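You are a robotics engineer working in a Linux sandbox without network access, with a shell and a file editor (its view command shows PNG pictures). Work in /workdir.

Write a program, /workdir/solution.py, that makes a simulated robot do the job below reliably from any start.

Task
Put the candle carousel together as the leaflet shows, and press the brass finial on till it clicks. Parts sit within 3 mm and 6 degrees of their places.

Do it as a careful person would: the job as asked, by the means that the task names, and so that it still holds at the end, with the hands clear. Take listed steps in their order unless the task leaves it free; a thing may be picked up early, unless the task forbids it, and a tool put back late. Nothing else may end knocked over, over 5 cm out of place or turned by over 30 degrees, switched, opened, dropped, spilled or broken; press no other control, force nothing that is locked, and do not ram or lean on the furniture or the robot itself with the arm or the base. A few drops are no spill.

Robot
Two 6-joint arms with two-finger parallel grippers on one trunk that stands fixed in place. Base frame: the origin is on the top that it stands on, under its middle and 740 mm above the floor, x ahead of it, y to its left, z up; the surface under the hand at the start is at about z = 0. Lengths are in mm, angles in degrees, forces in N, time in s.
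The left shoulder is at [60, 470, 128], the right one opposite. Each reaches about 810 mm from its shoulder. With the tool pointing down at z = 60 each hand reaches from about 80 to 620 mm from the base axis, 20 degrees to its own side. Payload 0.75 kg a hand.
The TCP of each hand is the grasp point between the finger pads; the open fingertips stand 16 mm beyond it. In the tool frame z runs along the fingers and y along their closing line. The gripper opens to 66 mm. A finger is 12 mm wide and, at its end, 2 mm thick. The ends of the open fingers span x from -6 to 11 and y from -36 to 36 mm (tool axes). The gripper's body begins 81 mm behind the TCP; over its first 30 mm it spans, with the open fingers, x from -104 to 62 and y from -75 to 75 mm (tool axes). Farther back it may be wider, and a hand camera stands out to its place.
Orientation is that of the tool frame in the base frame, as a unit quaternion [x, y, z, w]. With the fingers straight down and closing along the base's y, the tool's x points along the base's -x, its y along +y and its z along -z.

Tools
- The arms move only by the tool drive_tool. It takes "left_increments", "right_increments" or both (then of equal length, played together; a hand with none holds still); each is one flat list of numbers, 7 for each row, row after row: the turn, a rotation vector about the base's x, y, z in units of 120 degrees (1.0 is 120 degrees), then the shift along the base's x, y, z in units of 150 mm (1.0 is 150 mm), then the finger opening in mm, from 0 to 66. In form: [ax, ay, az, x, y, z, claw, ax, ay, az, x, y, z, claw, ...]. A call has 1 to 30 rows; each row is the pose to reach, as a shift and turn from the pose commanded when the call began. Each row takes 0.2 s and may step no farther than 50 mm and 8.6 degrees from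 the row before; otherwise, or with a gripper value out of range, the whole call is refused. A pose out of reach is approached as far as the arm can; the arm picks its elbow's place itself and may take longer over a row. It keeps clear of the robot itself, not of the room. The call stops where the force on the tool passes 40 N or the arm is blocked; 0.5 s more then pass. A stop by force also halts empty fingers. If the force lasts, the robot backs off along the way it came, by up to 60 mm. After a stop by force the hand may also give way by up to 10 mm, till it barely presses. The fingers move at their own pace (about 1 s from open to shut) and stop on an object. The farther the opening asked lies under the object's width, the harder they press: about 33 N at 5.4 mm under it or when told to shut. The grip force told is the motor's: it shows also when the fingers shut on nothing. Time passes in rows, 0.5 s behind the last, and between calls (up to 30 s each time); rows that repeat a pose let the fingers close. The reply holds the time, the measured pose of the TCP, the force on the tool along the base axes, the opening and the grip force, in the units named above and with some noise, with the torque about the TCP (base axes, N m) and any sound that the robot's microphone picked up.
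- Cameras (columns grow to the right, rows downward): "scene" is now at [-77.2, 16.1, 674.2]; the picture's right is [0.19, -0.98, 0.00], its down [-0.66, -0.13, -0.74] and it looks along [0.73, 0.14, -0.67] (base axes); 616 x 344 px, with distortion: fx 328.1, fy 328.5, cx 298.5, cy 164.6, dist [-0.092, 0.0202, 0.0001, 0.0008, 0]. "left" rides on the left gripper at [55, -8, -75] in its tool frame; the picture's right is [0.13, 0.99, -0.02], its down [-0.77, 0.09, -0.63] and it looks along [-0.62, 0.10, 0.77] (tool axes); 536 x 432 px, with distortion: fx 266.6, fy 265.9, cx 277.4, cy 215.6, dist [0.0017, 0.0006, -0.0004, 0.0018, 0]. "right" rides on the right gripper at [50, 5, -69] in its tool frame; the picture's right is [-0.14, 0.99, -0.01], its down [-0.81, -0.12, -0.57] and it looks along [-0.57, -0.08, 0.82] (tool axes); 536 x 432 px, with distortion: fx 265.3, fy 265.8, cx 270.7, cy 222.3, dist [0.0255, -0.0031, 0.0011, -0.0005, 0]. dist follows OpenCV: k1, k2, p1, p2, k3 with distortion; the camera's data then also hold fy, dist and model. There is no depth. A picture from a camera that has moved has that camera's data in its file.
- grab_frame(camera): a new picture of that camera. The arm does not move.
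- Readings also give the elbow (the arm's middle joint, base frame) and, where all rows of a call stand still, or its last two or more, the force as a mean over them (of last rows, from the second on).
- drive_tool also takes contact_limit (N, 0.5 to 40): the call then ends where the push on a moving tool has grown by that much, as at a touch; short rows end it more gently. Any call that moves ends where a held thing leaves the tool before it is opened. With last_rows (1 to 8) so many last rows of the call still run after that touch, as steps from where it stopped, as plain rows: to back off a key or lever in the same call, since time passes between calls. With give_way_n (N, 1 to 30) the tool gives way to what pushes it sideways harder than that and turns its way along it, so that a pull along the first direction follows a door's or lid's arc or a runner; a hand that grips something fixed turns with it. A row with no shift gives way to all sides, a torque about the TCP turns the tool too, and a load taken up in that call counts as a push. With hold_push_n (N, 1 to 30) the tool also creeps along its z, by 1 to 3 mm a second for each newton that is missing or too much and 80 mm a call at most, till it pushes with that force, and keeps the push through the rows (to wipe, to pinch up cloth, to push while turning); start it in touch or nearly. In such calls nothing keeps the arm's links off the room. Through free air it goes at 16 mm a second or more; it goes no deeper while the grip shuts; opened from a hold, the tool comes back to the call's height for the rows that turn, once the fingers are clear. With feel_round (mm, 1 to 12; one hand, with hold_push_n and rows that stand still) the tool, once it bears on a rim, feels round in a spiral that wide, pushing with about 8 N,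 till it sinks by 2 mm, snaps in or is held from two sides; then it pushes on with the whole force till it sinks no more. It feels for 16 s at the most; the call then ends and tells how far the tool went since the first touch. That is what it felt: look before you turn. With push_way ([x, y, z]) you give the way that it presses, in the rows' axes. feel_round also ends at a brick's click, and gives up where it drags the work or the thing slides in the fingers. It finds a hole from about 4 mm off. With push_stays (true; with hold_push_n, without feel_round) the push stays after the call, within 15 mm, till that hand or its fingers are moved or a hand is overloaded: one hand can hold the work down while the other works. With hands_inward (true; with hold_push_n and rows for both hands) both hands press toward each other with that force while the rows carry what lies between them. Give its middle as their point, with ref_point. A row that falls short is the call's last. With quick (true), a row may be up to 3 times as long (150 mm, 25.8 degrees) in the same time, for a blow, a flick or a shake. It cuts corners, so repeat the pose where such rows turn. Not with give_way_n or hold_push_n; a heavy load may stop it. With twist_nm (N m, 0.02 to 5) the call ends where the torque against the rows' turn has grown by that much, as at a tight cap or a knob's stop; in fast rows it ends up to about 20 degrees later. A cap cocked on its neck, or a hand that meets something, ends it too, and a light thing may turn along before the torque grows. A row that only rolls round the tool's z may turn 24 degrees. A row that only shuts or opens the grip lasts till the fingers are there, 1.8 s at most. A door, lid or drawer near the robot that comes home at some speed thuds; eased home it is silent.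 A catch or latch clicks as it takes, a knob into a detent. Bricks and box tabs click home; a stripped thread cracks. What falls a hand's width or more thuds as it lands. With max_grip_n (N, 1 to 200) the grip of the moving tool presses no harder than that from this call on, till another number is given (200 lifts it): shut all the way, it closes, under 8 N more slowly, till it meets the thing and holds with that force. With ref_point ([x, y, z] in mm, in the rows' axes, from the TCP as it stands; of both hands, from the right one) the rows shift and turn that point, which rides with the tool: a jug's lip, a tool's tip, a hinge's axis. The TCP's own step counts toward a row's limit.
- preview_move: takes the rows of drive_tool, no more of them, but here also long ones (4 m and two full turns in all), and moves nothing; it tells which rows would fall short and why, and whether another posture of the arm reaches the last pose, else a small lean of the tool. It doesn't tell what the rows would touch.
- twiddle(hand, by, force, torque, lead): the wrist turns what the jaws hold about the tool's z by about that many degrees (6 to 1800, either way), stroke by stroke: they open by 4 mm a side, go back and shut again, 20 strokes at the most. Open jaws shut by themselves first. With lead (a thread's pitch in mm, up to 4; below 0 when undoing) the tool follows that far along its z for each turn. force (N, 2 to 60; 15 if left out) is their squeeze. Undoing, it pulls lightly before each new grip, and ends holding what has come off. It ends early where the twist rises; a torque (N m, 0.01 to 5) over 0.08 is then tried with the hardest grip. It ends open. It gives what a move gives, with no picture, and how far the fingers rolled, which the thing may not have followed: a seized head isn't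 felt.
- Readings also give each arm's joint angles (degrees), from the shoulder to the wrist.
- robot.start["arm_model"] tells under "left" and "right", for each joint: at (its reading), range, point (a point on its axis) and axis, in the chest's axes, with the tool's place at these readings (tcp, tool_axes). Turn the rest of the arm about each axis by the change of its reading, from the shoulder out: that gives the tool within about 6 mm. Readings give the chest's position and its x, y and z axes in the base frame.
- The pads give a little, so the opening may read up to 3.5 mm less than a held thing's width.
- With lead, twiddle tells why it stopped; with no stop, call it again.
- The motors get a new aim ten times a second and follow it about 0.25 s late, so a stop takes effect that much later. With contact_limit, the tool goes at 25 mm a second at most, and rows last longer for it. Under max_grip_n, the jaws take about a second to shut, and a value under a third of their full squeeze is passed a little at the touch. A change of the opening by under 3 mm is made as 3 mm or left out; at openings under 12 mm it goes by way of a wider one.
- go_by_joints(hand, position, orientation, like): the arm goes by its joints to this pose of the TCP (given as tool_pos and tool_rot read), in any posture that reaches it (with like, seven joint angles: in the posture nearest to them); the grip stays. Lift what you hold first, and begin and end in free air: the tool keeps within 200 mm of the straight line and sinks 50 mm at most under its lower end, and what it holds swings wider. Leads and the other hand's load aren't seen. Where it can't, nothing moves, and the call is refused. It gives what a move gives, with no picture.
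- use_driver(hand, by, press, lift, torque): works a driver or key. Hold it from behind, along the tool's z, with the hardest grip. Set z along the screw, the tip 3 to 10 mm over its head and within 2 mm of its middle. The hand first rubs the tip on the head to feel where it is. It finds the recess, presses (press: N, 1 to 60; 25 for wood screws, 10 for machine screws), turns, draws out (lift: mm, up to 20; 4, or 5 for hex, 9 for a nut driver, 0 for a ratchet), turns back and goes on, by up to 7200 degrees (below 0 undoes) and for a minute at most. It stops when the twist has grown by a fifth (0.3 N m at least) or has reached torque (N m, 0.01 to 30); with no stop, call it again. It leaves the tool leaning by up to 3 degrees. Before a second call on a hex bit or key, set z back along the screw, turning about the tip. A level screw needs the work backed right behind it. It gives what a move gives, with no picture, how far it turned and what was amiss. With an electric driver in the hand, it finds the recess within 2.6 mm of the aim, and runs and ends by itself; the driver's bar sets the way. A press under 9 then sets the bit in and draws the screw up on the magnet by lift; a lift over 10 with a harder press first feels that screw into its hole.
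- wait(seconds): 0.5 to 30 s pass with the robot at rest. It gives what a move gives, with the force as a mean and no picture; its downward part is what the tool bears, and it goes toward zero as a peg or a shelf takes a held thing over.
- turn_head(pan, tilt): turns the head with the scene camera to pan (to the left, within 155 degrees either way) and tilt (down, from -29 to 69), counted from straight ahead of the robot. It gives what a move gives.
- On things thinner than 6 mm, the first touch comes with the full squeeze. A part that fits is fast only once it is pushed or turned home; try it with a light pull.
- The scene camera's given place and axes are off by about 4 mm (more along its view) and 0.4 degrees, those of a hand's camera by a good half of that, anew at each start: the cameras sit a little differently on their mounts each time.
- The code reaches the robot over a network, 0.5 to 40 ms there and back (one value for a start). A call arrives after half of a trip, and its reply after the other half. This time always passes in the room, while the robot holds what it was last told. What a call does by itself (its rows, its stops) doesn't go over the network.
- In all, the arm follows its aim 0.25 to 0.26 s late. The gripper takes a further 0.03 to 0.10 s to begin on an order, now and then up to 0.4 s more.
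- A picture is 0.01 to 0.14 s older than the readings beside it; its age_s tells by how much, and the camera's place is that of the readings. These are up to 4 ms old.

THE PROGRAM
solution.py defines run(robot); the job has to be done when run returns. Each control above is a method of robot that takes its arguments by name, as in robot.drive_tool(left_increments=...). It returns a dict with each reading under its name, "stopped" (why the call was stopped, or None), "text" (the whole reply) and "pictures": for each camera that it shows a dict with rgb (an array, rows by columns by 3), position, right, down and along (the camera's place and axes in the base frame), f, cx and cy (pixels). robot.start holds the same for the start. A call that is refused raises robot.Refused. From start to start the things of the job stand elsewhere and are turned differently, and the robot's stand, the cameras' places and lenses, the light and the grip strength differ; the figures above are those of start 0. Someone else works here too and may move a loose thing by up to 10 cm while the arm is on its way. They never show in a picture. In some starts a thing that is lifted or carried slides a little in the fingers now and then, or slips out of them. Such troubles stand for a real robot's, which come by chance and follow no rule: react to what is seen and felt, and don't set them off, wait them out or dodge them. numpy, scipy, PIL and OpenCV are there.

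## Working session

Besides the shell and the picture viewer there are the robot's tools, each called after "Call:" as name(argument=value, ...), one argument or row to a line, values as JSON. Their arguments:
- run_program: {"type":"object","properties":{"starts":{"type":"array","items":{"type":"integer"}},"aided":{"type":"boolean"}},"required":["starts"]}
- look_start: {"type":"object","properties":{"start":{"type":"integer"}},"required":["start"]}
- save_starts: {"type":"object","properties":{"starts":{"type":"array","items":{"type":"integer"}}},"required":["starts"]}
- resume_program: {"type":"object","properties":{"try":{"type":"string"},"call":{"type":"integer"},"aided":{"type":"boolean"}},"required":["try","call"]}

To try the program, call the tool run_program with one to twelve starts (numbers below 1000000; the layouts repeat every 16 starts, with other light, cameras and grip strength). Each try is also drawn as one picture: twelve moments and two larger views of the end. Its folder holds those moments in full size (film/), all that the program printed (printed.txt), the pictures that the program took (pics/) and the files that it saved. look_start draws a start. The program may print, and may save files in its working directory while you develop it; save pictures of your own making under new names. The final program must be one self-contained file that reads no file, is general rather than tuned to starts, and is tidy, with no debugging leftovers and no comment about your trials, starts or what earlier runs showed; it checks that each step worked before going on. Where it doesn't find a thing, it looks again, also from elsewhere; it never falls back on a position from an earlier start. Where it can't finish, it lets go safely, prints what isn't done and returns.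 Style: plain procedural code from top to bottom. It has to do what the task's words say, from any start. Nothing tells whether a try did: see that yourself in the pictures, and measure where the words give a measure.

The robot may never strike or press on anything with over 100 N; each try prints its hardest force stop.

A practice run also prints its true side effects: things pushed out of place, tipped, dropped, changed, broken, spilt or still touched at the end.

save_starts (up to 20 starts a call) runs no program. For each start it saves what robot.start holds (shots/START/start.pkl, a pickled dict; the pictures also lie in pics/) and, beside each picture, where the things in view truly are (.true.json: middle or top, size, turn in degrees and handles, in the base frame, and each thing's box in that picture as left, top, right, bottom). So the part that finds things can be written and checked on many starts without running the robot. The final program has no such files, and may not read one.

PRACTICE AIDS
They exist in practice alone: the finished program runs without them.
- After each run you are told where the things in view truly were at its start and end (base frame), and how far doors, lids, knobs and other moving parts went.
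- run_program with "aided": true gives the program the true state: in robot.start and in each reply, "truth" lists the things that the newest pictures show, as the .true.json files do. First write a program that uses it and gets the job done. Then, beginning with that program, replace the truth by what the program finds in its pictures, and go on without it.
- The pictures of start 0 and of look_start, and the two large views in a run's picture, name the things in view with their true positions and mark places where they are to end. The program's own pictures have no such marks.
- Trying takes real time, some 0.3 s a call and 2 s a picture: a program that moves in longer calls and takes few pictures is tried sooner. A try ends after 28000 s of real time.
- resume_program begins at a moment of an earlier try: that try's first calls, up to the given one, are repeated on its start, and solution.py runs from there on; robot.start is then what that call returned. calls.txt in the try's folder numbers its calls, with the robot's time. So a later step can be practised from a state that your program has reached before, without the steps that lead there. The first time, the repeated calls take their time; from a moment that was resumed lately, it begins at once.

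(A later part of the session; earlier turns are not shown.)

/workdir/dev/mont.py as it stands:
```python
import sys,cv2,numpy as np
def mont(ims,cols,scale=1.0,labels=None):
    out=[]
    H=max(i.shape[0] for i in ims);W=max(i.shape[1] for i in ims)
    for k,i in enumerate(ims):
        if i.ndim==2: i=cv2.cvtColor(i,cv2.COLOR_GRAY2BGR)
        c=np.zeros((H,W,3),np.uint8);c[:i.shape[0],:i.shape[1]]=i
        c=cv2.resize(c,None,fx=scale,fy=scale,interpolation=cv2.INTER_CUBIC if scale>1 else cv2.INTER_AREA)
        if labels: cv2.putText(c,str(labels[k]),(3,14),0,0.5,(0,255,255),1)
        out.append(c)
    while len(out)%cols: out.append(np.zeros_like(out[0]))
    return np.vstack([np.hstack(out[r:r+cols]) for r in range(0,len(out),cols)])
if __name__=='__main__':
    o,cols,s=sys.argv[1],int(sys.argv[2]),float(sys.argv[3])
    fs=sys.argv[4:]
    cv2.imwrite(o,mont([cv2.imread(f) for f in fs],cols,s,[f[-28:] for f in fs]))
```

Call:
run_program(
  starts=[0],
  aided=true,
)

```text
start 0: the program ran to its end; ended at 18 s after 14 calls; force stops 0; side effects: none; picture: runs/003_start0/film.png
truly, at the start (base frame, mm): carousel base middle [446.0, 33.0, 20.0], turned 76.0 degrees; turned pillar middle [379.0, -348.0, 68.0], turned 94.0 degrees; little candle middle [439.0, -344.0, 40.0], turned 94.0 degrees; turned pillar middle [375.0, -293.0, 68.0], turned 94.0 degrees; little candle middle [435.0, -288.0, 40.0], turned 94.0 degrees; turned pillar middle [371.0, -237.0, 68.0], turned 94.0 degrees; little candle middle [431.0, -233.0, 40.0], turned 94.0 degrees; turned pillar middle [367.0, -182.0, 68.0], turned 94.0 degrees; little candle middle [427.0, -177.0, 40.0], turned -101.0 degrees; spindle turntable middle [553.0, -315.0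, 77.0], turned 94.0 degrees; top cross middle [544.0, -195.0, 20.0], turned 94.0 degrees; little fir tree middle [462.0, 463.0, 32.0], turned 28.0 degrees; toadstool middle [418.0, 491.0, 24.0], turned 0.0 degrees; vane hub middle [637.0, 465.0, 7.0], turned -41.0 degrees; carousel vane middle [444.0, 209.0, 26.0], turned 177.0 degrees; carousel vane middle [447.0, 266.0, 26.0], turned 177.0 degrees
truly, at the end (base frame, mm): carousel base middle [446.0, 33.0, 20.0], turned 76.0 degrees; turned pillar middle [379.0, -348.0, 68.0], turned 94.0 degrees; little candle middle [439.0, -344.0, 40.0], turned 94.0 degrees; turned pillar middle [375.0, -293.0, 68.0], turned 94.0 degrees; little candle middle [435.0, -288.0, 40.0], turned 94.0 degrees; turned pillar middle [371.0, -237.0, 68.0], turned 94.0 degrees; little candle middle [431.0, -233.0, 40.0], turned 94.0 degrees; turned pillar middle [367.0, -182.0, 68.0], turned 94.0 degrees; little candle middle [427.0, -177.0, 40.0], turned -101.0 degrees; spindle turntable middle [553.0, -315.0, 77.0], turned 94.0 degrees; top cross middle [544.0, -195.0, 20.0], turned 94.0 degrees; little fir tree middle [462.0, 463.0, 32.0], turned 28.0 degrees; toadstool middle [418.0, 491.0, 24.0], turned 0.0 degrees; vane hub middle [637.0, 465.0, 7.0], turned -41.0 degrees; carousel vane middle [444.0, 209.0, 26.0], turned 177.0 degrees; carousel vane middle [447.0, 266.0, 26.0], turned 177.0 degrees
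ht_finger_gap: 66.0
right_gripper_force: 0.0
right_joint angles: [-4.4, -8.5, 0.0, 86.1, -5.5, 113.1, 86.9]
right_elbow: [74.8, -471.0, 433.9]
chest position: [0.2, -0.1, 128.0]
chest axes: [[1.0, 0.0, 0.0], [0.0, 1.0, 0.0], [0.0, 0.0, 1.0]]
head pan, tilt: [0.0, 49.9]
[{'name': 'carousel base', 'centre': [446.0, 33.0, 20.0], 'size': [194.0, 194.0, 41.0], 'yaw': 76.0, 'tilt': 0, 'foot_top_z': [0.0, 40.0]}, {'name': 'turned pillar', 'centre': [379.0, -348.0, 68.0], 'size': [16.0, 16.0, 119.0], 'yaw': 94.0, 'tilt': 0, 'foot_top_z': [8.0, 128.0]}, {'name': 'little candle', 'centre': [439.0, -344.0, 40.0], 'size': [13.0, 13.0, 66.0], 'yaw': 94.0, 'tilt': 0, 'foot_top_z': [7.0, 73.0]}, {'name': 'turned pillar', 'centre': [375.0, -293.0, 68.0], 'size': [16.0, 16.0, 119.0], 'yaw': 94.0, 'tilt': 0, 'foot_top_z': [8.0, 128.0]}, {'name': 'little candle', 'centre': [435.0, -288.0, 40.0], 'size': [13.0, 13.0, 66.0], 'yaw': 94.0, 'tilt': 0, 'foot_top_z': [7.0, 73.0]}, {'name': 'turned pillar', 'centre': [371.0, -237.0, 68.0], 'size': [16.0, 16.0, 119.0], 'yaw': 94.0, 'tilt': 0, 'foot_top_z': [8.0, 128.0]}, {'name': 'little candle', 'centre': [431.0, -233.0, 40.0], 'size': [13.0, 13.0, 66.0], 'yaw': 94.0, 'tilt': 0, 'foot_top_z': [7.0, 73.0]}, {'name': 'turned pillar', 'centre': [367.0, -182.0, 68.0], 'size': [16.0, 16.0, 119.0], 'yaw': 94.0, 'tilt': 0, 'foot_top_z': [8.0, 128.0]}, {'name': 'little candle', 'centre': [427.0, -177.0, 40.0], 'size': [13.0, 13.0, 66.0], 'yaw': -101.0, 'tilt': 0, 'foot_top_z': [7.0, 73.0]}, {'name': 'spindle turntable', 'centre': [553.0, -315.0, 77.0], 'size': [87.0, 87.0, 141.0], 'yaw': 94.0, 'tilt': 0, 'foot_top_z': [7.0, 148.0]}, {'name': 'top cross', 'centre': [544.0, -195.0, 20.0], 'size': [118.0, 118.0, 7.0], 'yaw': 94.0, 'tilt': 0, 'foot_top_z': [16.0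, 24.0]}, {'name': 'little fir tree', 'centre': [462.0, 463.0, 32.0], 'size': [23.0, 23.0, 65.0], 'yaw': 28.0, 'tilt': 0, 'foot_top_z': [0.0, 65.0]}, {'name': 'toadstool', 'centre': [418.0, 491.0, 24.0], 'size': [26.0, 26.0, 49.0], 'yaw': 0.0, 'tilt': 0, 'foot_top_z': [0.0, 49.0]}, {'name': 'vane hub', 'centre': [637.0, 465.0, 7.0], 'size': [49.0, 49.0, 15.0], 'yaw': -41.0, 'tilt': 0, 'foot_top_z': [0.0, 15.0]}, {'name': 'carousel vane', 'centre': [444.0, 209.0, 26.0], 'size': [97.0, 40.0, 31.0], 'yaw': 177.0, 'tilt': 0, 'foot_top_z': [11.0, 42.0]}, {'name': 'carousel vane', 'centre': [447.0, 266.0, 26.0], 'size': [97.0, 40.0, 31.0], 'yaw': 177.0, 'tilt': 0, 'foot_top_z': [11.0, 42.0]}]
```

```bash
cd /workdir/runs/003_start0; ls . pics film; cat calls.txt | cut -c1-200; grep -E "^cmd|right_tool|right_contact|right_joint|^\[|^t:" printed.txt | cut -c1-500 | head -50
```

```text
.:
calls.txt
film
film.png
pics
printed.txt
solution.py

film:
00_0s.png
01_0s.png
02_6s.png
03_6s.png
04_6s.png
05_14s.png
06_14s.png
07_18s.png
08_18s.png
09_18s.png
10_18s.png
11_18s.png

pics:
000_left.json
000_left.png
000_right.json
000_right.png
000_scene.json
000_scene.png
005_right.json
005_right.png
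007_right.json
007_right.png
009_right.json
009_right.png
011_right.json
011_right.png
016_scene.json
016_scene.png
1 2.3 s drive_tool
2 4.0 s drive_tool
3 5.8 s drive_tool
4 5.8 s grab_frame
5 7.6 s drive_tool
6 7.7 s grab_frame
7 9.4 s drive_tool
8 9.4 s grab_frame
9 10.2 s drive_tool
10 10.2 s grab_frame
11 13.5 s drive_tool
12 16.8 s drive_tool
13 17.9 s turn_head
14 17.9 s grab_frame
cmd [400. 400. 300.] [0. 1. 0. 0.]
t: 2.3
right_tool_pos: [344.6, -82.0, 214.8]
right_tool_rot: [0.0, 1.0, -0.007, -0.004]
right_contact_force: [-2.9, -4.0, -3.9]
right_joint angles: [53.8, 26.7, 0.0, 54.7, 0.0, 99.6, 53.7]
[] ['stopped', 'text', 't', 'left_tool_pos', 'left_tool_rot', 'left_contact_force', 'left_mean force', 'left_ft_torque', 'left_finger_gap', 'left_gripper_force', 'left_joint angles', 'left_elbow', 'right_tool_pos', 'right_tool_rot', 'right_contact_force', 'right_mean force', 'right_ft_torque', 'right_finger_gap', 'right_gripper_force', 'right_joint angles', 'right_elbow', "left joints allow a turn about the tool's z of", 'chest position', 'chest axes', 'head pan, tilt', 'truth', 'pictures']
cmd [450. -50. 260.] [-0.707  0.707  0.     0.   ]
t: 4.0
right_tool_pos: [389.4, -67.7, 236.5]
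right_tool_rot: [-0.333, 0.943, 0.002, -0.005]
right_contact_force: [-2.1, -2.1, 0.3]
right_joint angles: [50.5, 46.8, 0.0, 13.9, 0.5, 119.7, 11.9]
[] ['stopped', 'text', 't', 'left_tool_pos', 'left_tool_rot', 'left_contact_force', 'left_ft_torque', 'left_finger_gap', 'left_gripper_force', 'left_joint angles', 'left_elbow', 'right_tool_pos', 'right_tool_rot', 'right_contact_force', 'right_ft_torque', 'right_finger_gap', 'right_gripper_force', 'right_joint angles', 'right_elbow', 'right hand out of reach, approached as far as the arm can', "right joints allow a turn about the tool's z of", 'chest position', 'chest axes', 'head pan, tilt', 't
cmd [480. -50. 200.] [-0.984  0.043  0.173  0.008]
t: 5.8
right_tool_pos: [402.5, -70.6, 206.5]
right_tool_rot: [-0.645, 0.758, 0.09, -0.046]
right_contact_force: [-2.5, -1.6, 0.0]
right_joint angles: [45.4, 51.0, 0.0, 12.9, 12.3, 120.0, -29.6]
[] ['stopped', 'text', 't', 'left_tool_pos', 'left_tool_rot', 'left_contact_force', 'left_ft_torque', 'left_finger_gap', 'left_gripper_force', 'left_joint angles', 'left_elbow', 'right_tool_pos', 'right_tool_rot', 'right_contact_force', 'right_ft_torque', 'right_finger_gap', 'right_gripper_force', 'right_joint angles', 'right_elbow', 'right hand out of reach, approached as far as the arm can', "right joints allow a turn about the tool's z of", 'chest position', 'chest axes', 'head pan, tilt', 't
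cmd [400. -80. 130.] [-0.966  0.008  0.259  0.002]
t: 7.6
right_tool_pos: [324.3, -103.5, 124.9]
right_tool_rot: [-0.656, 0.73, 0.147, -0.124]
right_contact_force: [6.3, 5.9, 0.4]
right_joint angles: [46.4, 28.8, 0.0, 71.3, 17.9, 93.2, -38.7]
[] ['stopped', 'text', 't', 'left_tool_pos', 'left_tool_rot', 'left_contact_force', 'left_mean force', 'left_ft_torque', 'left_finger_gap', 'left_gripper_force', 'left_joint angles', 'left_elbow', 'right_tool_pos', 'right_tool_rot', 'right_contact_force', 'right_mean force', 'right_ft_torque', 'right_finger_gap', 'right_gripper_force', 'right_joint angles', 'right_elbow', "right joints allow a turn about the tool's z of", 'chest position', 'chest axes', 'head pan, tilt', 'truth', 'pictures']
cmd [400.  30. 130.] [-0.966  0.008  0.259  0.002]
t: 9.4
right_tool_pos: [323.8, 7.1, 134.5]
right_tool_rot: [-0.659, 0.729, 0.148, -0.11]
right_contact_force: [-5.7, -9.1, -2.0]
right_joint angles: [54.1, 54.9, 0.0, 22.0, 20.7, 111.2, -24.1]
[] ['stopped', 'text', 't', 'left_tool_pos', 'left_tool_rot', 'left_contact_force', 'left_mean force', 'left_ft_torque', 'left_finger_gap', 'left_gripper_force', 'left_joint angles', 'left_elbow', 'right_tool_pos', 'right_tool_rot', 'right_contact_force', 'right_mean force', 'right_ft_torque', 'right_finger_gap', 'right_gripper_force', 'right_joint angles', 'right_elbow', "right joints allow a turn about the tool's z of", 'chest position', 'chest axes', 'head pan, tilt', 'truth', 'pictures']
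cmd [400. 120. 130.] [-0.966  0.008  0.259  0.002]
t: 10.2
right_tool_pos: [323.8, 9.4, 133.4]
right_tool_rot: [-0.659, 0.729, 0.148, -0.111]
right_contact_force: [-5.0, -7.0, -0.7]
right_joint angles: [54.3, 57.0, 0.0, 17.8, 21.0, 113.0, -23.1]
[] ['stopped', 'text', 't', 'left_tool_pos', 'left_tool_rot', 'left_contact_force', 'left_ft_torque', 'left_finger_gap', 'left_gripper_force', 'left_joint angles', 'left_elbow', 'right_tool_pos', 'right_tool_rot', 'right_contact_force', 'right_ft_torque', 'right_finger_gap', 'right_gripper_force', 'right_joint angles', 'right_elbow', 'right hand out of reach, approached as far as the arm can', "right joints allow a turn about the tool's z of", 'chest position', 'chest axes', 'head pan, tilt', 't
cmd [450. -50. 260.] [-0.707  0.707  0.     0.   ]
t: 13.5
right_tool_pos: [374.7, -154.0, 250.3]
right_tool_rot: [0.022, 0.995, -0.1, 0.023]
right_contact_force: [-0.8, 0.0, -3.9]
right_joint angles: [49.3, 24.2, 0.0, 52.5, -9.9, 110.2, 48.9]
[] ['stopped', 'text', 't', 'left_tool_pos', 'left_tool_rot', 'left_contact_force', 'left_mean force', 'left_ft_torque', 'left_finger_gap', 'left_gripper_force', 'left_joint angles', 'left_elbow', 'right_tool_pos', 'right_tool_rot', 'right_contact_force', 'right_mean force', 'right_ft_torque', 'right_finger_gap', 'right_gripper_force', 'right_joint angles', 'right_elbow', "right joints allow a turn about the tool's z of", 'chest position', 'chest axes', 'head pan, tilt', 'truth', 'pictures']
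cmd [ 400. -400.  300.] [0. 1. 0. 0.]
```

View /workdir/runs/003_start0/film.png

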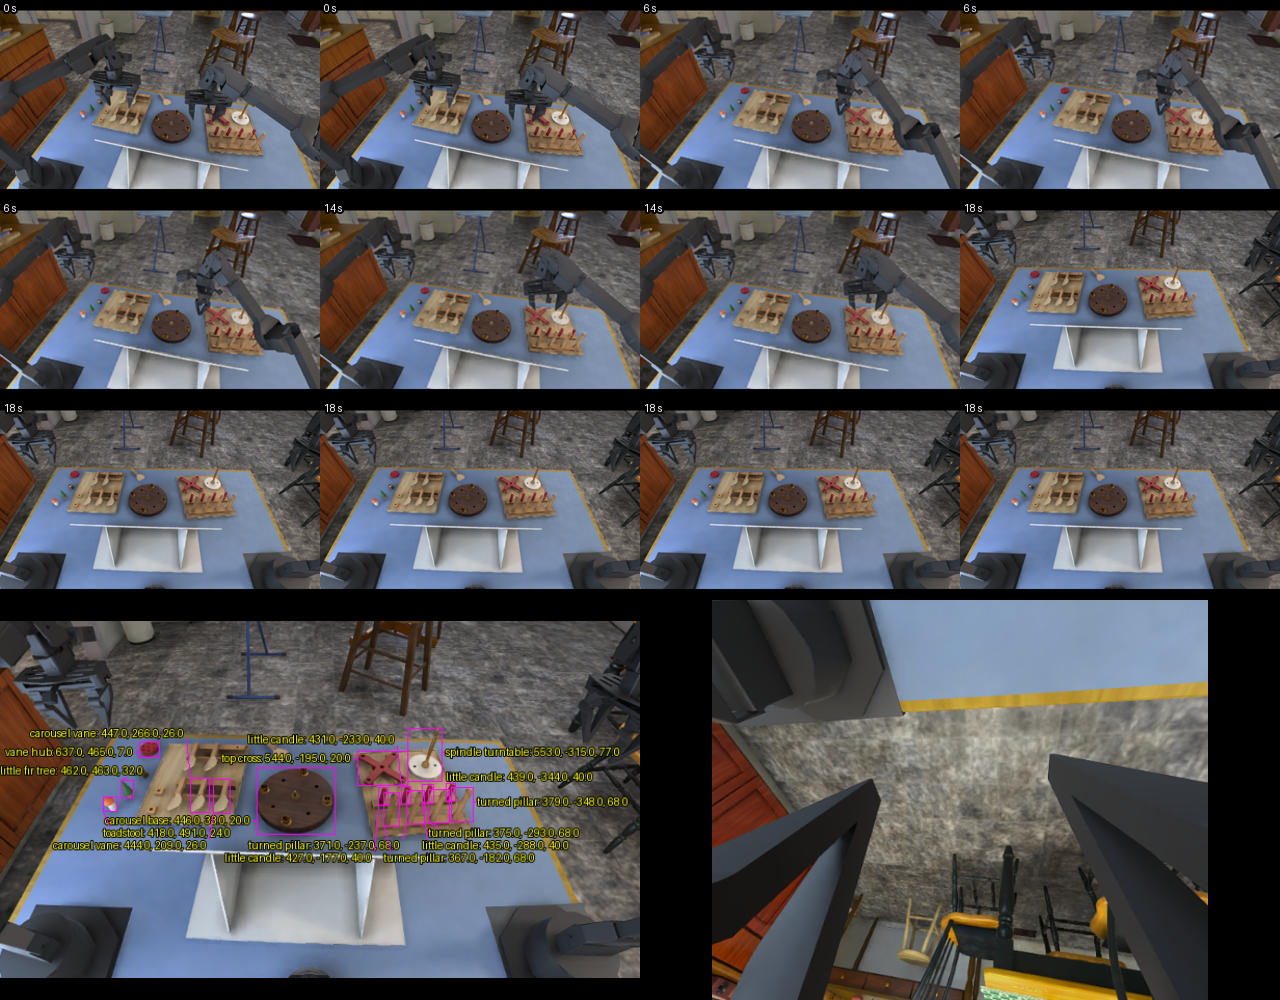

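```bash
cd /workdir; grep -vE "^(left|right)_|^chest|^head|^\[|^t:|^cmd" runs/003_start0/printed.txt | cut -c1-300 | head -12
cat > dev/kin.py <<'E'
import numpy as np
from scipy.spatial.transform import Rotation as Ro
SH={'left':np.array([60.,470,128]),'right':np.array([60.,-470,128])}
def rot(ax,deg): 
    return Ro.from_rotvec(np.array(ax,float)*np.radians(deg)).as_matrix()
X,Y,Z=np.eye(3)
def tool(az,tilt=0,roll=0):
    "az: heading, tilt: from straight down toward the heading"
    return rot(Z,az)@rot(Y,180-tilt)@rot(Z,roll)
def fk(h,q):
    s=1 if h=='right' else -1
    R=rot(Z,s*q[0])@rot(Y,q[1]); p=SH[h]+R@[59.55,0,300]; e=p
    R=R@rot(Y,q[3]); p=p+R@[0,0,300]; w=p
    R=R@rot(Z,s*q[4])@rot(Y,q[5])@rot(Z,s*q[6]); p=p+R@[0,0,199.8]
    return p,R,e,w
def ik(h,p,R,flip=False):
    s=1 if h=='right' else -1
    w=np.array(p)-R[:,2]*199.8-SH[h]
    a=np.degrees(np.arctan2(w[1],w[0])); r=np.hypot(w[0],w[1]); d=np.hypot(r,w[2])
    L1=np.hypot(59.55,300); off=np.degrees(np.arctan2(59.55,300))
    c=(d*d-L1*L1-300**2)/(2*L1*300)
    if abs(c)>1: return None
    b=np.arccos(c)
    q2=np.degrees(np.arctan2(r,w[2])-np.arctan2(300*np.sin(b),L1+300*c))-off
    q4=np.degrees(b)+off
    M=(rot(Z,a)@rot(Y,q2+q4)).T@R
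    q5,q6,q7=Ro.from_matrix(M).as_euler('ZYZ',degrees=True)
    if flip: q5,q6,q7=(q5+360)%360-180,-q6,(q7+360)%360-180
    return np.array([s*a,q2,0,q4,s*q5,q6,s*q7])
if __name__=='__main__':
    import pickle
    for s in range(3):
        d=pickle.load(open(f'/workdir/shots/{s}/start.pkl','rb'))
        for h in SH:
            m=d['arm_model'][h]
            p,R,_,_=fk(h,m['at']); print(p.round(1),d[h+'_tool_pos'],m['point'][1],(Ro.from_matrix(R)*Ro.from_quat(d[h+'_tool_rot']).inv()).magnitude()*57.3, ik(h,p,R).round(1))
E
python3 dev/kin.py
python3 - <<'E'
import pickle,json,numpy as np
for s in range(16):
    d=pickle.load(open(f'/workdir/shots/{s}/start.pkl','rb'))
    t=json.load(open(f'/workdir/shots/{s}/pics/000_scene.true.json'))['things']
    b=t[0]
    c=d['pictures']['scene']
    print(s,b['centre'],b['size'][0],b['yaw'],b['foot_top_z'][0],'dL %.0f dR %.0f'%(np.hypot(b['centre'][0]-60,b['centre'][1]-470),np.hypot(b['centre'][0]-60,b['centre'][1]+470)),c['position'],c['f'],d['pictures']['left']['f'],d['pictures']['right']['f'],d['arm_model']['left']['point'][1],np.round(d['left_tool_pos']),np.round(d['right_tool_pos']))
E
```

```text
left joints allow a turn about the tool's z of: [180.0, -160.0]
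right hand out of reach, approached as far as the arm can: row 6 (row 6: the arm is stretched; short by 9.0 mm and 6.0 degrees)
right joints allow a turn about the tool's z of: [160.0, -180.0]
right hand out of reach, approached as far as the arm can: row 6 (row 6: the arm is stretched; short by 3.0 mm and 4.0 degrees)
right joints allow a turn about the tool's z of: [200.0, -140.0]
taken ['stopped', 'text', 'taken', 'truth', 'pictures']
right joints allow a turn about the tool's z of: [210.0, -130.0]
right joints allow a turn about the tool's z of: [190.0, -150.0]
right hand out of reach, approached as far as the arm can: row 1 (row 1: the arm is stretched; short by 28.0 mm and 0.0 degrees)
right joints allow a turn about the tool's z of: [190.0, -150.0]
right joints allow a turn about the tool's z of: [120.0, -220.0]
right joints allow a turn about the tool's z of: [80.0, -260.0]
[287.6 207.5 294.8] [287.6, 207.7, 294.9] [60.0, 470.0, 0.0] 0.13164039977433012 [ 49.1  -0.5   0.   77.7  -0.  103.4  49. ]
[344.6 -82.  214.8] [344.7, -81.9, 214.8] [60.0, -470.0, 0.0] 0.0875739860535381 [53.8 26.7  0.  54.7 -0.  99.6 53.7]
[396.4 277.  210.8] [396.5, 276.8, 210.6] [60.0, 470.0, 0.0] 0.08434094464184688 [29.9  6.   0.  85.8 -0.1 89.  29.9]
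[344.3 -83.6 233. ] [344.2, -83.8, 233.1] [60.0, -470.0, 0.0] 0.08195603442202555 [ 53.7  27.2   0.   50.2  -0.  103.5  53.6]
[364.2 206.3 207.6] [364.3, 206.3, 207.7] [60.0, 470.0, 0.0] 0.10010916041869791 [40.9  8.9  0.  82.6 -0.  89.2 40.8]
[ 329.  -130.8  207. ] [329.0, -130.9, 207.0] [60.0, -470.0, 0.0] 0.0851842878232937 [51.6 15.   0.  74.2 -0.  91.5 51.5]
0 [446.0, 33.0, 20.0] 194.0 76.0 0.0 dL 583 dR 634 [-77.2  16.1 674.2] 328.1 266.6 265.3 [60.0, 470.0, 0.0] [288. 208. 295.] [345. -82. 215.]
1 [453.0, 30.0, 15.0] 219.0 81.0 -8.0 dL 590 dR 636 [-84.7  21.6 664. ] 256.1 321.7 315.5 [60.0, 470.0, 0.0] [396. 277. 211.] [344. -84. 233.]
2 [466.0, -62.0, 11.0] 201.0 91.0 -10.0 dL 669 dR 576 [-84.2 -16.6 662.9] 292.9 279.5 297.8 [60.0, 470.0, 0.0] [364. 206. 208.] [ 329. -131.  207.]
3 [442.0, -65.0, 15.0] 215.0 75.0 -8.0 dL 657 dR 557 [-85.5   1.4 658.8] 311.5 311.1 295.1 [60.0, 470.0, 0.0] [335. 115. 210.] [ 331. -125.  210.]
4 [469.0, -103.0, 21.0] 209.0 76.0 -1.0 dL 704 dR 550 [-87.5  -8.7 656.9] 320.0 294.4 310.8 [60.0, 470.0, 0.0] [364. 206. 217.] [ 313. -166.  277.]
5 [416.0, -99.0, 18.0] 212.0 84.0 -4.0 dL 671 dR 514 [-80.6 -14.1 667.5] 299.3 302.8 261.6 [60.0, 470.0, 0.0] [326. 138. 213.] [ 326. -138.  213.]
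6 [466.0, -40.0, 15.0] 209.0 91.0 -7.0 dL 652 dR 591 [-74.7   3.7 676.3] 307.8 265.9 329.3 [60.0, 470.0, 0.0] [313. 166. 248.] [281. -72. 271.]
7 [475.0, 95.0, 15.0] 204.0 85.0 -6.0 dL 559 dR 701 [-72.2   8.9 682.9] 280.9 259.3 283.9 [60.0, 470.0, 0.0] [373. 306. 253.] [353. -31. 210.]
8 [463.0, -82.0, 13.0] 195.0 76.0 -8.0 dL 683 dR 559 [-77.7  -4.1 670.4] 257.4 304.4 284.5 [60.0, 470.0, 0.0] [308. 177. 282.] [ 328. -136.  260.]
9 [391.0, 91.0, 15.0] 205.0 93.0 -7.0 dL 503 dR 651 [-92.2  14.3 652.6] 246.6 265.5 258.2 [60.0, 470.0, 0.0] [363. 351. 232.] [ 395. -470.  204.]
10 [528.0, -101.0, 17.0] 199.0 82.0 -4.0 dL 738 dR 596 [-75.8 -10.5 675.2] 300.0 313.6 324.4 [60.0, 470.0, 0.0] [335. 115. 213.] [ 339. -102.  213.]
11 [448.0, 32.0, 12.0] 206.0 85.0 -10.0 dL 585 dR 634 [-77.   15.9 674.6] 272.1 286.5 288.5 [60.0, 470.0, 0.0] [290. 204. 285.] [287. -45. 261.]
12 [437.0, 17.0, 14.0] 204.0 99.0 -8.0 dL 589 dR 616 [-85.    7.  659.8] 284.7 281.1 289.1 [60.0, 470.0, 0.0] [278. 220. 309.] [343. -88. 209.]
13 [467.0, -42.0, 16.0] 199.0 99.0 -5.0 dL 654 dR 591 [-82.8  -1.9 662.4] 271.6 275.4 263.5 [60.0, 470.0, 0.0] [291. 204. 302.] [ 329. -132.  256.]
14 [429.0, 7.0, 16.0] 205.0 95.0 -6.0 dL 592 dR 603 [-75.6   7.  674.7] 295.1 286.0 272.5 [60.0, 470.0, 0.0] [274. 226. 309.] [284. -60. 253.]
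15 [462.0, -2.0, 16.0] 194.0 106.0 -4.0 dL 620 dR 617 [-81.8   5.2 663.9] 329.3 293.6 307.3 [60.0, 470.0, 0.0] [294. 198. 306.] [343. -89. 232.]
```

```bash
cd /workdir; cat > dev/base0.py <<'E'

class Arm:
    def __init__(s,robot,h):
        s.robot=robot; s.h=h; s.r=robot.start
        s.p=np.array(robot.start[h+'_tool_pos'],float); s.R=Ro.from_quat(robot.start[h+'_tool_rot']).as_matrix(); s.claw=66
    def play(s,poses,**kw):
        while poses:
            part,poses=poses[:30],poses[30:]
            rows=[]
            for p,R in part: rows+=list(Ro.from_matrix(R@s.R.T).as_rotvec(degrees=True)/120)+list((p-s.p)/150)+[s.claw]
            s.r=r=s.robot.drive_tool(**{s.h+'_increments':[float(v) for v in rows]},**kw)
            s.p,s.R=part[-1]
            pm=np.array(r[s.h+'_tool_pos']); Rm=Ro.from_quat(r[s.h+'_tool_rot']).as_matrix()
            ex=[l for l in r['text'].split('\n') if not l.startswith(('left_','right_','chest','head','t:')) and 'allow a turn' not in l]
            print(s.h,'t',r['t'],'cmd',s.p.round(1),'err',(pm-s.p).round(1),Ro.from_matrix(Rm@s.R.T).as_rotvec(degrees=True).round(1),'F',r.get(s.h+'_mean force',r[s.h+'_contact_force']),'gap',r[s.h+'_finger_gap'],r['stopped'],ex)
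        return r
    def go(s,p,R,**kw):
        p=np.array(p,float)
        if ik(s.h,p,R) is None: print('UNREACH',p); return
        rv=Ro.from_matrix(R@s.R.T).as_rotvec()
        w0=s.p-s.R[:,2]*200; w1=p-R[:,2]*200
        n=int(max((np.linalg.norm(w1-w0)+200*np.linalg.norm(rv))/40,np.degrees(np.linalg.norm(rv))/8))+1
        P=[]
        for i in list(range(1,n+1))+[n,n]:
            Ri=Ro.from_rotvec(rv*i/n).as_matrix()@s.R
            P.append((w0+(w1-w0)*i/n+Ri[:,2]*200,Ri))
        return s.play(P,**kw)
    def shot(s): return s.robot.grab_frame(camera=s.h)['pictures'][s.h]
E
cat dev/kin.py | sed '/^if __name__/,$d' > dev/k0.py
cat dev/k0.py dev/base0.py - > solution.py <<'E'
def run(robot):
    L=Arm(robot,'left');R=Arm(robot,'right')
    L.go([400,400,260],tool(0))
    R.go([350,-90,220],tool(50,20))
    R.go([370,-90,200],tool(100,40,-40))
    for p in ([370,-130,130],[330,-140,110],[330,-60,110],[330,20,110],[330,60,110],[300,-100,130],[300,-20,130],[300,60,130]):
        R.go(p,tool(135,60,-75)); R.shot()
    R.go([370,-90,220],tool(100,40,-40))
    R.go([350,-300,250],tool(30,10))
    robot.turn_head(pan=0,tilt=50)
    robot.grab_frame(camera='scene')
E
```

```text
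(no output)
```

Call:
run_program(
  starts=[0],
)

```text
start 0: the program ran to its end; ended at 28 s after 23 calls; force stops 0; side effects: none; picture: runs/004_start0/film.png
truly, at the start (base frame, mm): carousel base middle [446.0, 33.0, 20.0], turned 76.0 degrees; turned pillar middle [379.0, -348.0, 68.0], turned 94.0 degrees; little candle middle [439.0, -344.0, 40.0], turned 94.0 degrees; turned pillar middle [375.0, -293.0, 68.0], turned 94.0 degrees; little candle middle [435.0, -288.0, 40.0], turned 94.0 degrees; turned pillar middle [371.0, -237.0, 68.0], turned 94.0 degrees; little candle middle [431.0, -233.0, 40.0], turned 94.0 degrees; turned pillar middle [367.0, -182.0, 68.0], turned 94.0 degrees; little candle middle [427.0, -177.0, 40.0], turned -101.0 degrees; spindle turntable middle [553.0, -315.0, 77.0], turned 94.0 degrees; top cross middle [544.0, -195.0, 20.0], turned 94.0 degrees; little fir tree middle [462.0, 463.0, 32.0], turned 28.0 degrees; toadstool middle [418.0, 491.0, 24.0], turned 0.0 degrees; vane hub middle [637.0, 465.0, 7.0], turned -41.0 degrees; carousel vane middle [444.0, 209.0, 26.0], turned 177.0 degrees; carousel vane middle [447.0, 266.0, 26.0], turned 177.0 degrees
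truly, at the end (base frame, mm): carousel base middle [446.0, 33.0, 20.0], turned 76.0 degrees; turned pillar middle [379.0, -348.0, 68.0], turned 94.0 degrees; little candle middle [439.0, -344.0, 40.0], turned 94.0 degrees; turned pillar middle [375.0, -293.0, 68.0], turned 94.0 degrees; little candle middle [435.0, -288.0, 40.0], turned 94.0 degrees; turned pillar middle [371.0, -237.0, 68.0], turned 94.0 degrees; little candle middle [431.0, -233.0, 40.0], turned 94.0 degrees; turned pillar middle [367.0, -182.0, 68.0], turned 94.0 degrees; little candle middle [427.0, -177.0, 40.0], turned -101.0 degrees; spindle turntable middle [553.0, -315.0, 77.0], turned 94.0 degrees; top cross middle [544.0, -195.0, 20.0], turned 94.0 degrees; little fir tree middle [462.0, 463.0, 32.0], turned 28.0 degrees; toadstool middle [418.0, 491.0, 24.0], turned 0.0 degrees; vane hub middle [637.0, 465.0, 7.0], turned -41.0 degrees; carousel vane middle [444.0, 209.0, 26.0], turned 177.0 degrees; carousel vane middle [447.0, 266.0, 26.0], turned 177.0 degrees
left t 2.1 cmd [400. 400. 260.] err [-5.4  1.8  1.8] [-0.1  0.5 -0.1] F [-4.13, 0.84, -2.05] gap 66.0 None []
right t 4.5 cmd [350. -90. 220.] err [ 0.6  1.8 -7.7] [-0.7  1.5  0.1] F [4.12, 6.51, 2.24] gap 66.0 None []
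right t 7.8 cmd [370. -90. 200.] err [-0.5 -1.5  5.9] [-0.9  1.4  1. ] F [-1.63, -0.38, 0.67] gap 66.0 None []
right t 9.9 cmd [ 370. -130.  130.] err [-2.6 19.5 25.3] [-10.3   4.8 -13.3] F [-5.9, -3.2, -0.7] gap 66.0 None ['right hand out of reach, approached as far as the arm can: row 8 (row 8: joint 6 at its end (1 is at the shoulder); short by 5.0 mm and 3.0 degrees)']
right t 10.6 cmd [ 330. -140.  110.] err [36.8 29.2 43.9] [-10.4   5.  -13.4] F [3.6, 1.7, 2.3] gap 66.0 None ['right hand out of reach, approached as far as the arm can: row 1 (row 1: joint 6 at its end (1 is at the shoulder); short by 19.0 mm and 0.0 degrees)']
right t 12.2 cmd [330. -60. 110.] err [34.9 27.7 42.6] [ -9.8   4.2 -12.6] F [-6.06, -4.88, -0.56] gap 66.0 None []
right t 13.5 cmd [330.  20. 110.] err [36.4 28.7 41.3] [ -9.7   4.4 -12.7] F [-8.01, -7.02, -1.27] gap 66.0 None []
right t 14.4 cmd [330.  60. 110.] err [37.2 24.8 39.8] [ -9.8   4.6 -12.9] F [-4.6, -3.9, -0.3] gap 66.0 None ['right hand out of reach, approached as far as the arm can: row 2 (row 2: the arm is stretched; short by 6.0 mm and 0.0 degrees)']
right t 16.5 cmd [ 300. -100.  130.] err [37.  28.7 29.7] [-10.5   5.5 -12.6] F [5.86, 4.49, -0.93] gap 66.0 None []
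right t 18.0 cmd [300. -20. 130.] err [35.3 22.1 40.5] [ -9.9   4.3 -12.4] F [-5.74, -5.08, -0.59] gap 66.0 None []
right t 19.4 cmd [300.  60. 130.] err [35.6 25.6 38.8] [ -9.7   4.4 -12.8] F [-7.32, -8.39, -1.55] gap 66.0 None []
right t 22.7 cmd [370. -90. 220.] err [38.4 30.7 27.8] [ -9.3   6.9 -12.5] F [7.63, 6.43, 2.61] gap 66.0 None []
right t 26.4 cmd [ 350. -300.  250.] err [41.3 28.3 37.9] [ -1.    9.7 -13.5] F [6.29, 3.97, 3.51] gap 66.0 None []
```

```bash
cd /workdir; ls runs/004_start0/pics/*.png; python3 - <<'E'
import cv2,glob,sys
sys.path.insert(0,'dev')
from mont import mont
fs=sorted(glob.glob('runs/004_start0/pics/*right.png'))[1:]
ims=[cv2.imread(f)[::-1,::-1] for f in fs]
cv2.imwrite('tmp/a.png',mont([ims[i] for i in (2,5,6,7)],2,1.7))
E
```

```text
runs/004_start0/pics/000_left.png
runs/004_start0/pics/000_right.png
runs/004_start0/pics/000_scene.png
runs/004_start0/pics/006_right.png
runs/004_start0/pics/008_right.png
runs/004_start0/pics/010_right.png
runs/004_start0/pics/013_right.png
runs/004_start0/pics/015_right.png
runs/004_start0/pics/017_right.png
runs/004_start0/pics/019_right.png
runs/004_start0/pics/022_right.png
runs/004_start0/pics/027_scene.png
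```

View /workdir/tmp/a.png

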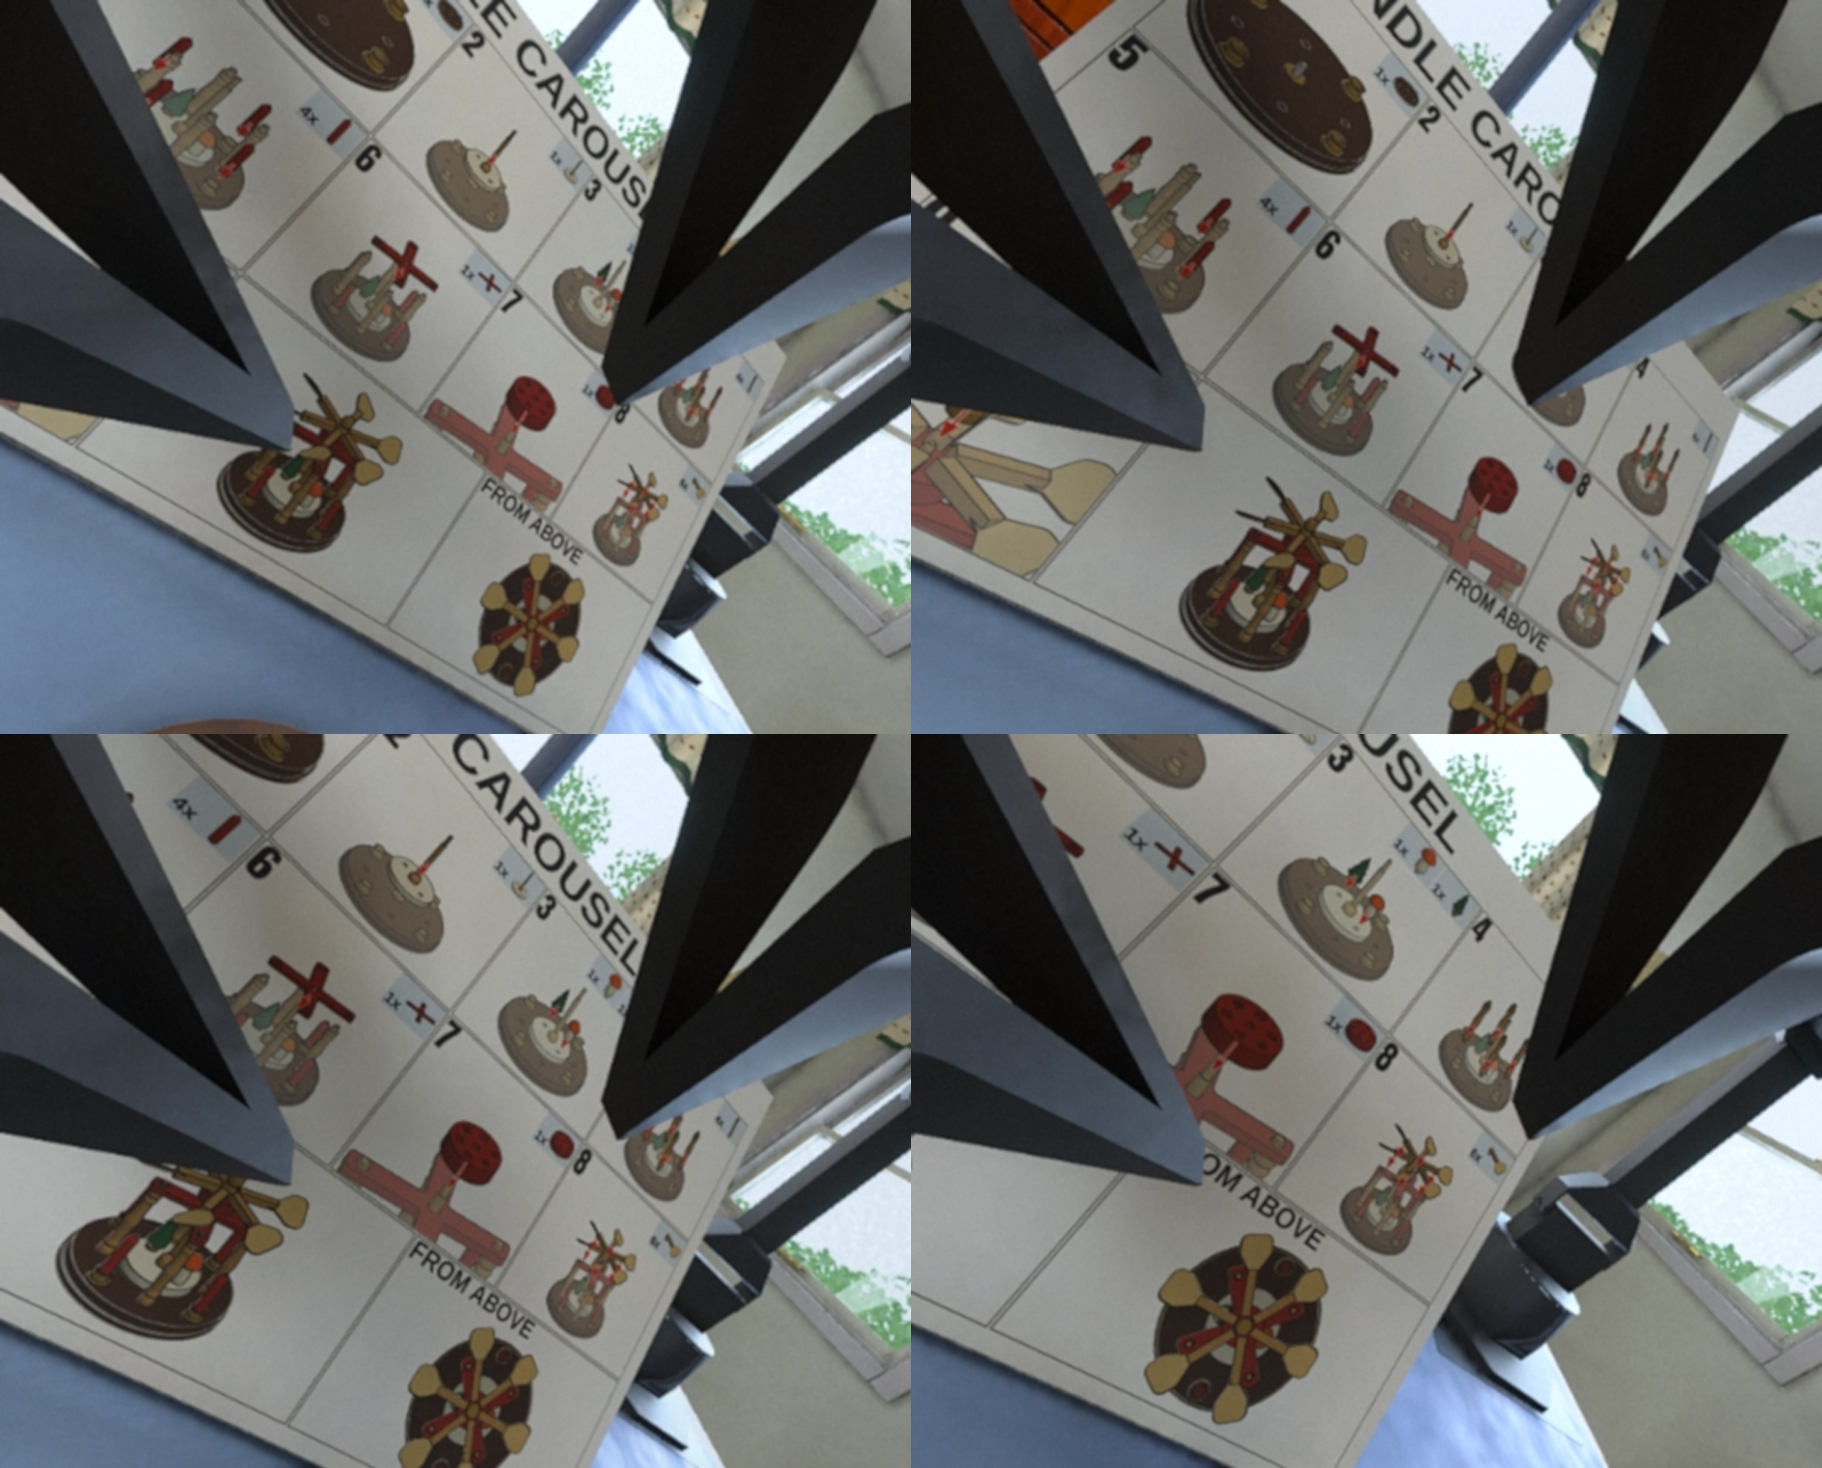

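```bash
cd /workdir; cat > dev/base1.py <<'E'

LIM=np.array([[-175,175],[-104,70],[-1e3,1e3],[14,178],[-175,175],[-105,126],[-175,175]],float)
def margin(q): return -999 if q is None else np.minimum(q-LIM[:,0],LIM[:,1]-q).min()
def mount(st,h):
    c=st['pictures'][h]; Rt=Ro.from_quat(st[h+'_tool_rot']).as_matrix()
    return Rt.T@(np.array(c['position'])-st[h+'_tool_pos']), Rt.T@np.array([c['right'],c['down'],c['along']]).T
def campose(st,h,pos,target,minz=40):
    t,M=mount(st,h); a=np.array(target,float)-pos; a/=np.linalg.norm(a)
    r=np.cross(a,Z+1e-3*X); r/=np.linalg.norm(r); C=np.array([r,np.cross(a,r),a]).T
    best=None
    for roll in range(0,360,5):
        R=Ro.from_matrix(C@rot(Z,roll)@M.T).as_matrix(); p=np.array(pos)-R@t; q=ik(h,p,R)
        low=min((p+R@v)[2] for v in ([0,36,16],[0,-36,16],[-104,30,-81],[-104,-30,-81],[62,75,-81],[62,-75,-81],[0,0,-200]))
        if margin(q)<10 or low<minz or q[5]<15: continue
        sc=min(margin(q),25)-abs(q[4])*.1-abs(q[6])*.02
        if best is None or sc>best[0]: best=(sc,p,R,q)
    return best
def gojoint(A,q1):
    q0=ik(A.h,A.p,A.R)
    n=1
    while True:
        P=[fk(A.h,q0+(q1-q0)*i/n)[:2] for i in range(n+1)]
        if all(np.linalg.norm(a[0]-b[0])<42 and Ro.from_matrix(a[1]@b[1].T).magnitude()<.135 for a,b in zip(P,P[1:])): break
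        n+=1
    return A.play(P[1:]+[P[-1]]*2)
def view(A,pos,target,minz=40):
    b=campose(A.robot.start,A.h,pos,target,minz)
    if b is None: print('no view',pos,target); return
    gojoint(A,b[3]); return A.shot()
def orbit(A,t,d,az,el,minz=40):
    return view(A,np.array(t)-d*np.array([np.cos(np.radians(az))*np.cos(np.radians(el)),np.sin(np.radians(az))*np.cos(np.radians(el)),-np.sin(np.radians(el))]),t,minz)
E
python3 - <<'E'
import cv2,json,numpy as np
im=cv2.imread('/workdir/runs/004_start0/pics/027_scene.png')
cv2.imwrite('/workdir/tmp/a.png',cv2.resize(im[90:300,60:520],None,fx=4,fy=4,interpolation=cv2.INTER_CUBIC))
print(open('/workdir/runs/004_start0/pics/027_scene.json').read())
E
```

```text
{"position": [-82.1, -0.1, 663.4], "right": [-0.0003, -1.0, 0.0], "down": [-0.7647, 0.0003, -0.6443], "along": [0.6443, -0.0002, -0.7647], "f": 328.1, "cx": 298.5, "cy": 164.6, "fy": 328.5, "dist": [-0.092, 0.0202, 0.0001, 0.0008, 0], "model": "radial", "age_s": 0.024}
```

View /workdir/tmp/a.png

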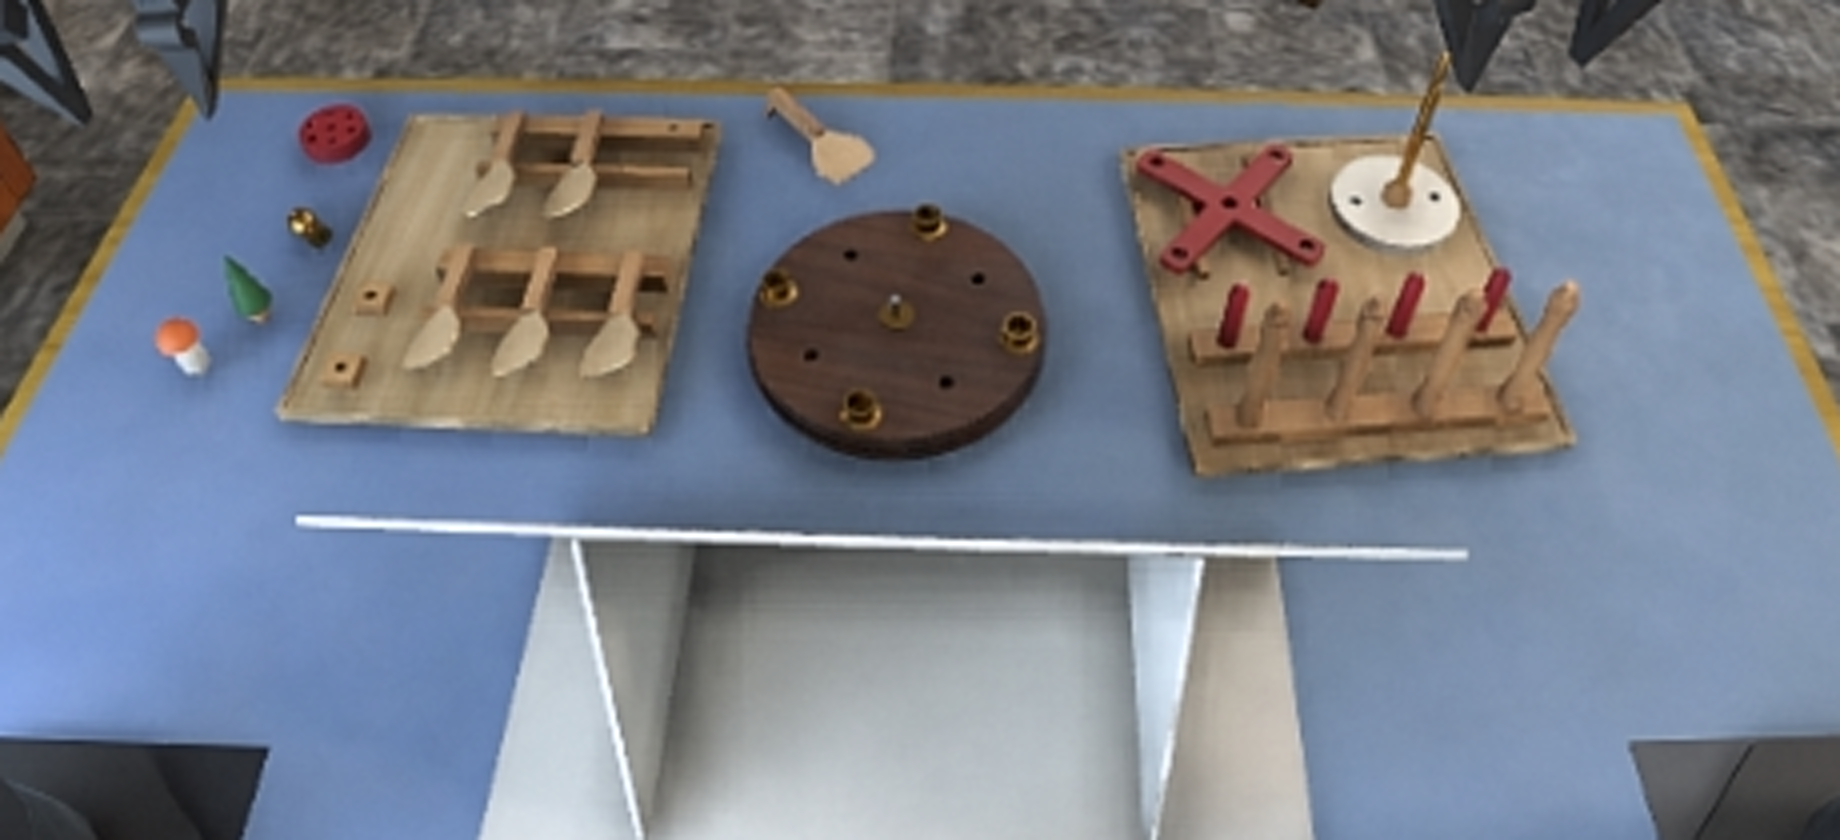

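```bash
cd /workdir; cat dev/k0.py dev/base0.py dev/base1.py - > solution.py <<'E'
import pickle
def run(robot):
    L=Arm(robot,'left');R=Arm(robot,'right')
    log=[]
    def rec(A,name,c):
        if c is not None: log.append((name,A.h,c,{k:v for k,v in A.r.items() if k.startswith(A.h)}))
    def up(A): gojoint(A,ik(A.h,[330,330 if A.h=='left' else -330,260],tool(-25 if A.h=='left' else 25,10)))
    up(L);up(R)
    robot.turn_head(pan=0,tilt=50)
    log.append(('scene','scene',robot.grab_frame(camera='scene')['pictures']['scene'],{}))
    for name,t,views in [('toad',[418,491,25],[(130,5,35),(130,5,55),(130,-30,45)]),('tree',[462,463,32],[(140,-20,40),(140,-20,60)]),('finial',[533,445,15],[(130,-30,55),(130,0,75),(120,30,50)]),
        ('hub',[637,465,10],[(120,0,45),(120,0,60),(120,-30,50)]),('vane',[447,266,26],[(130,-30,45),(130,-30,70),(130,-80,40),(130,10,45),(200,-20,60)]),('loose',[600,80,10],[(170,-35,35),(130,-35,30)]),
        ('base',[446,33,20],[(200,-50,50),(140,-50,45),(140,-50,30),(120,-50,60)]),
        ('leaf',[230,130,100],[(170,-140,35),(150,-150,45)]),('leaf',[250,50,70],[(170,-130,35),(150,-130,45)])]:
        for v in views: rec(L,name,orbit(L,t,*v,minz=30))
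        up(L)
    for name,t,views in [('pillar',[371,-237,68],[(190,20,45),(190,20,30)]),('candle',[427,-177,50],[(200,50,70)]),('cross',[544,-195,20],[(150,30,55),(150,70,55)]),('spindle',[553,-315,70],[(190,20,50),(170,70,45)]),('spindle',[553,-315,140],[(130,20,35)]),
        ('base',[446,33,20],[(200,50,45),(140,50,45)]),('leaf',[250,-130,70],[(190,150,45),(190,160,55)]),('leaf',[250,0,70],[(150,140,35),(130,150,45)])]:
        for v in views: rec(R,name,orbit(R,t,*v,minz=50))
        up(R)
    pickle.dump(log,open('log.pkl','wb'))
E
```

```text
(no output)
```

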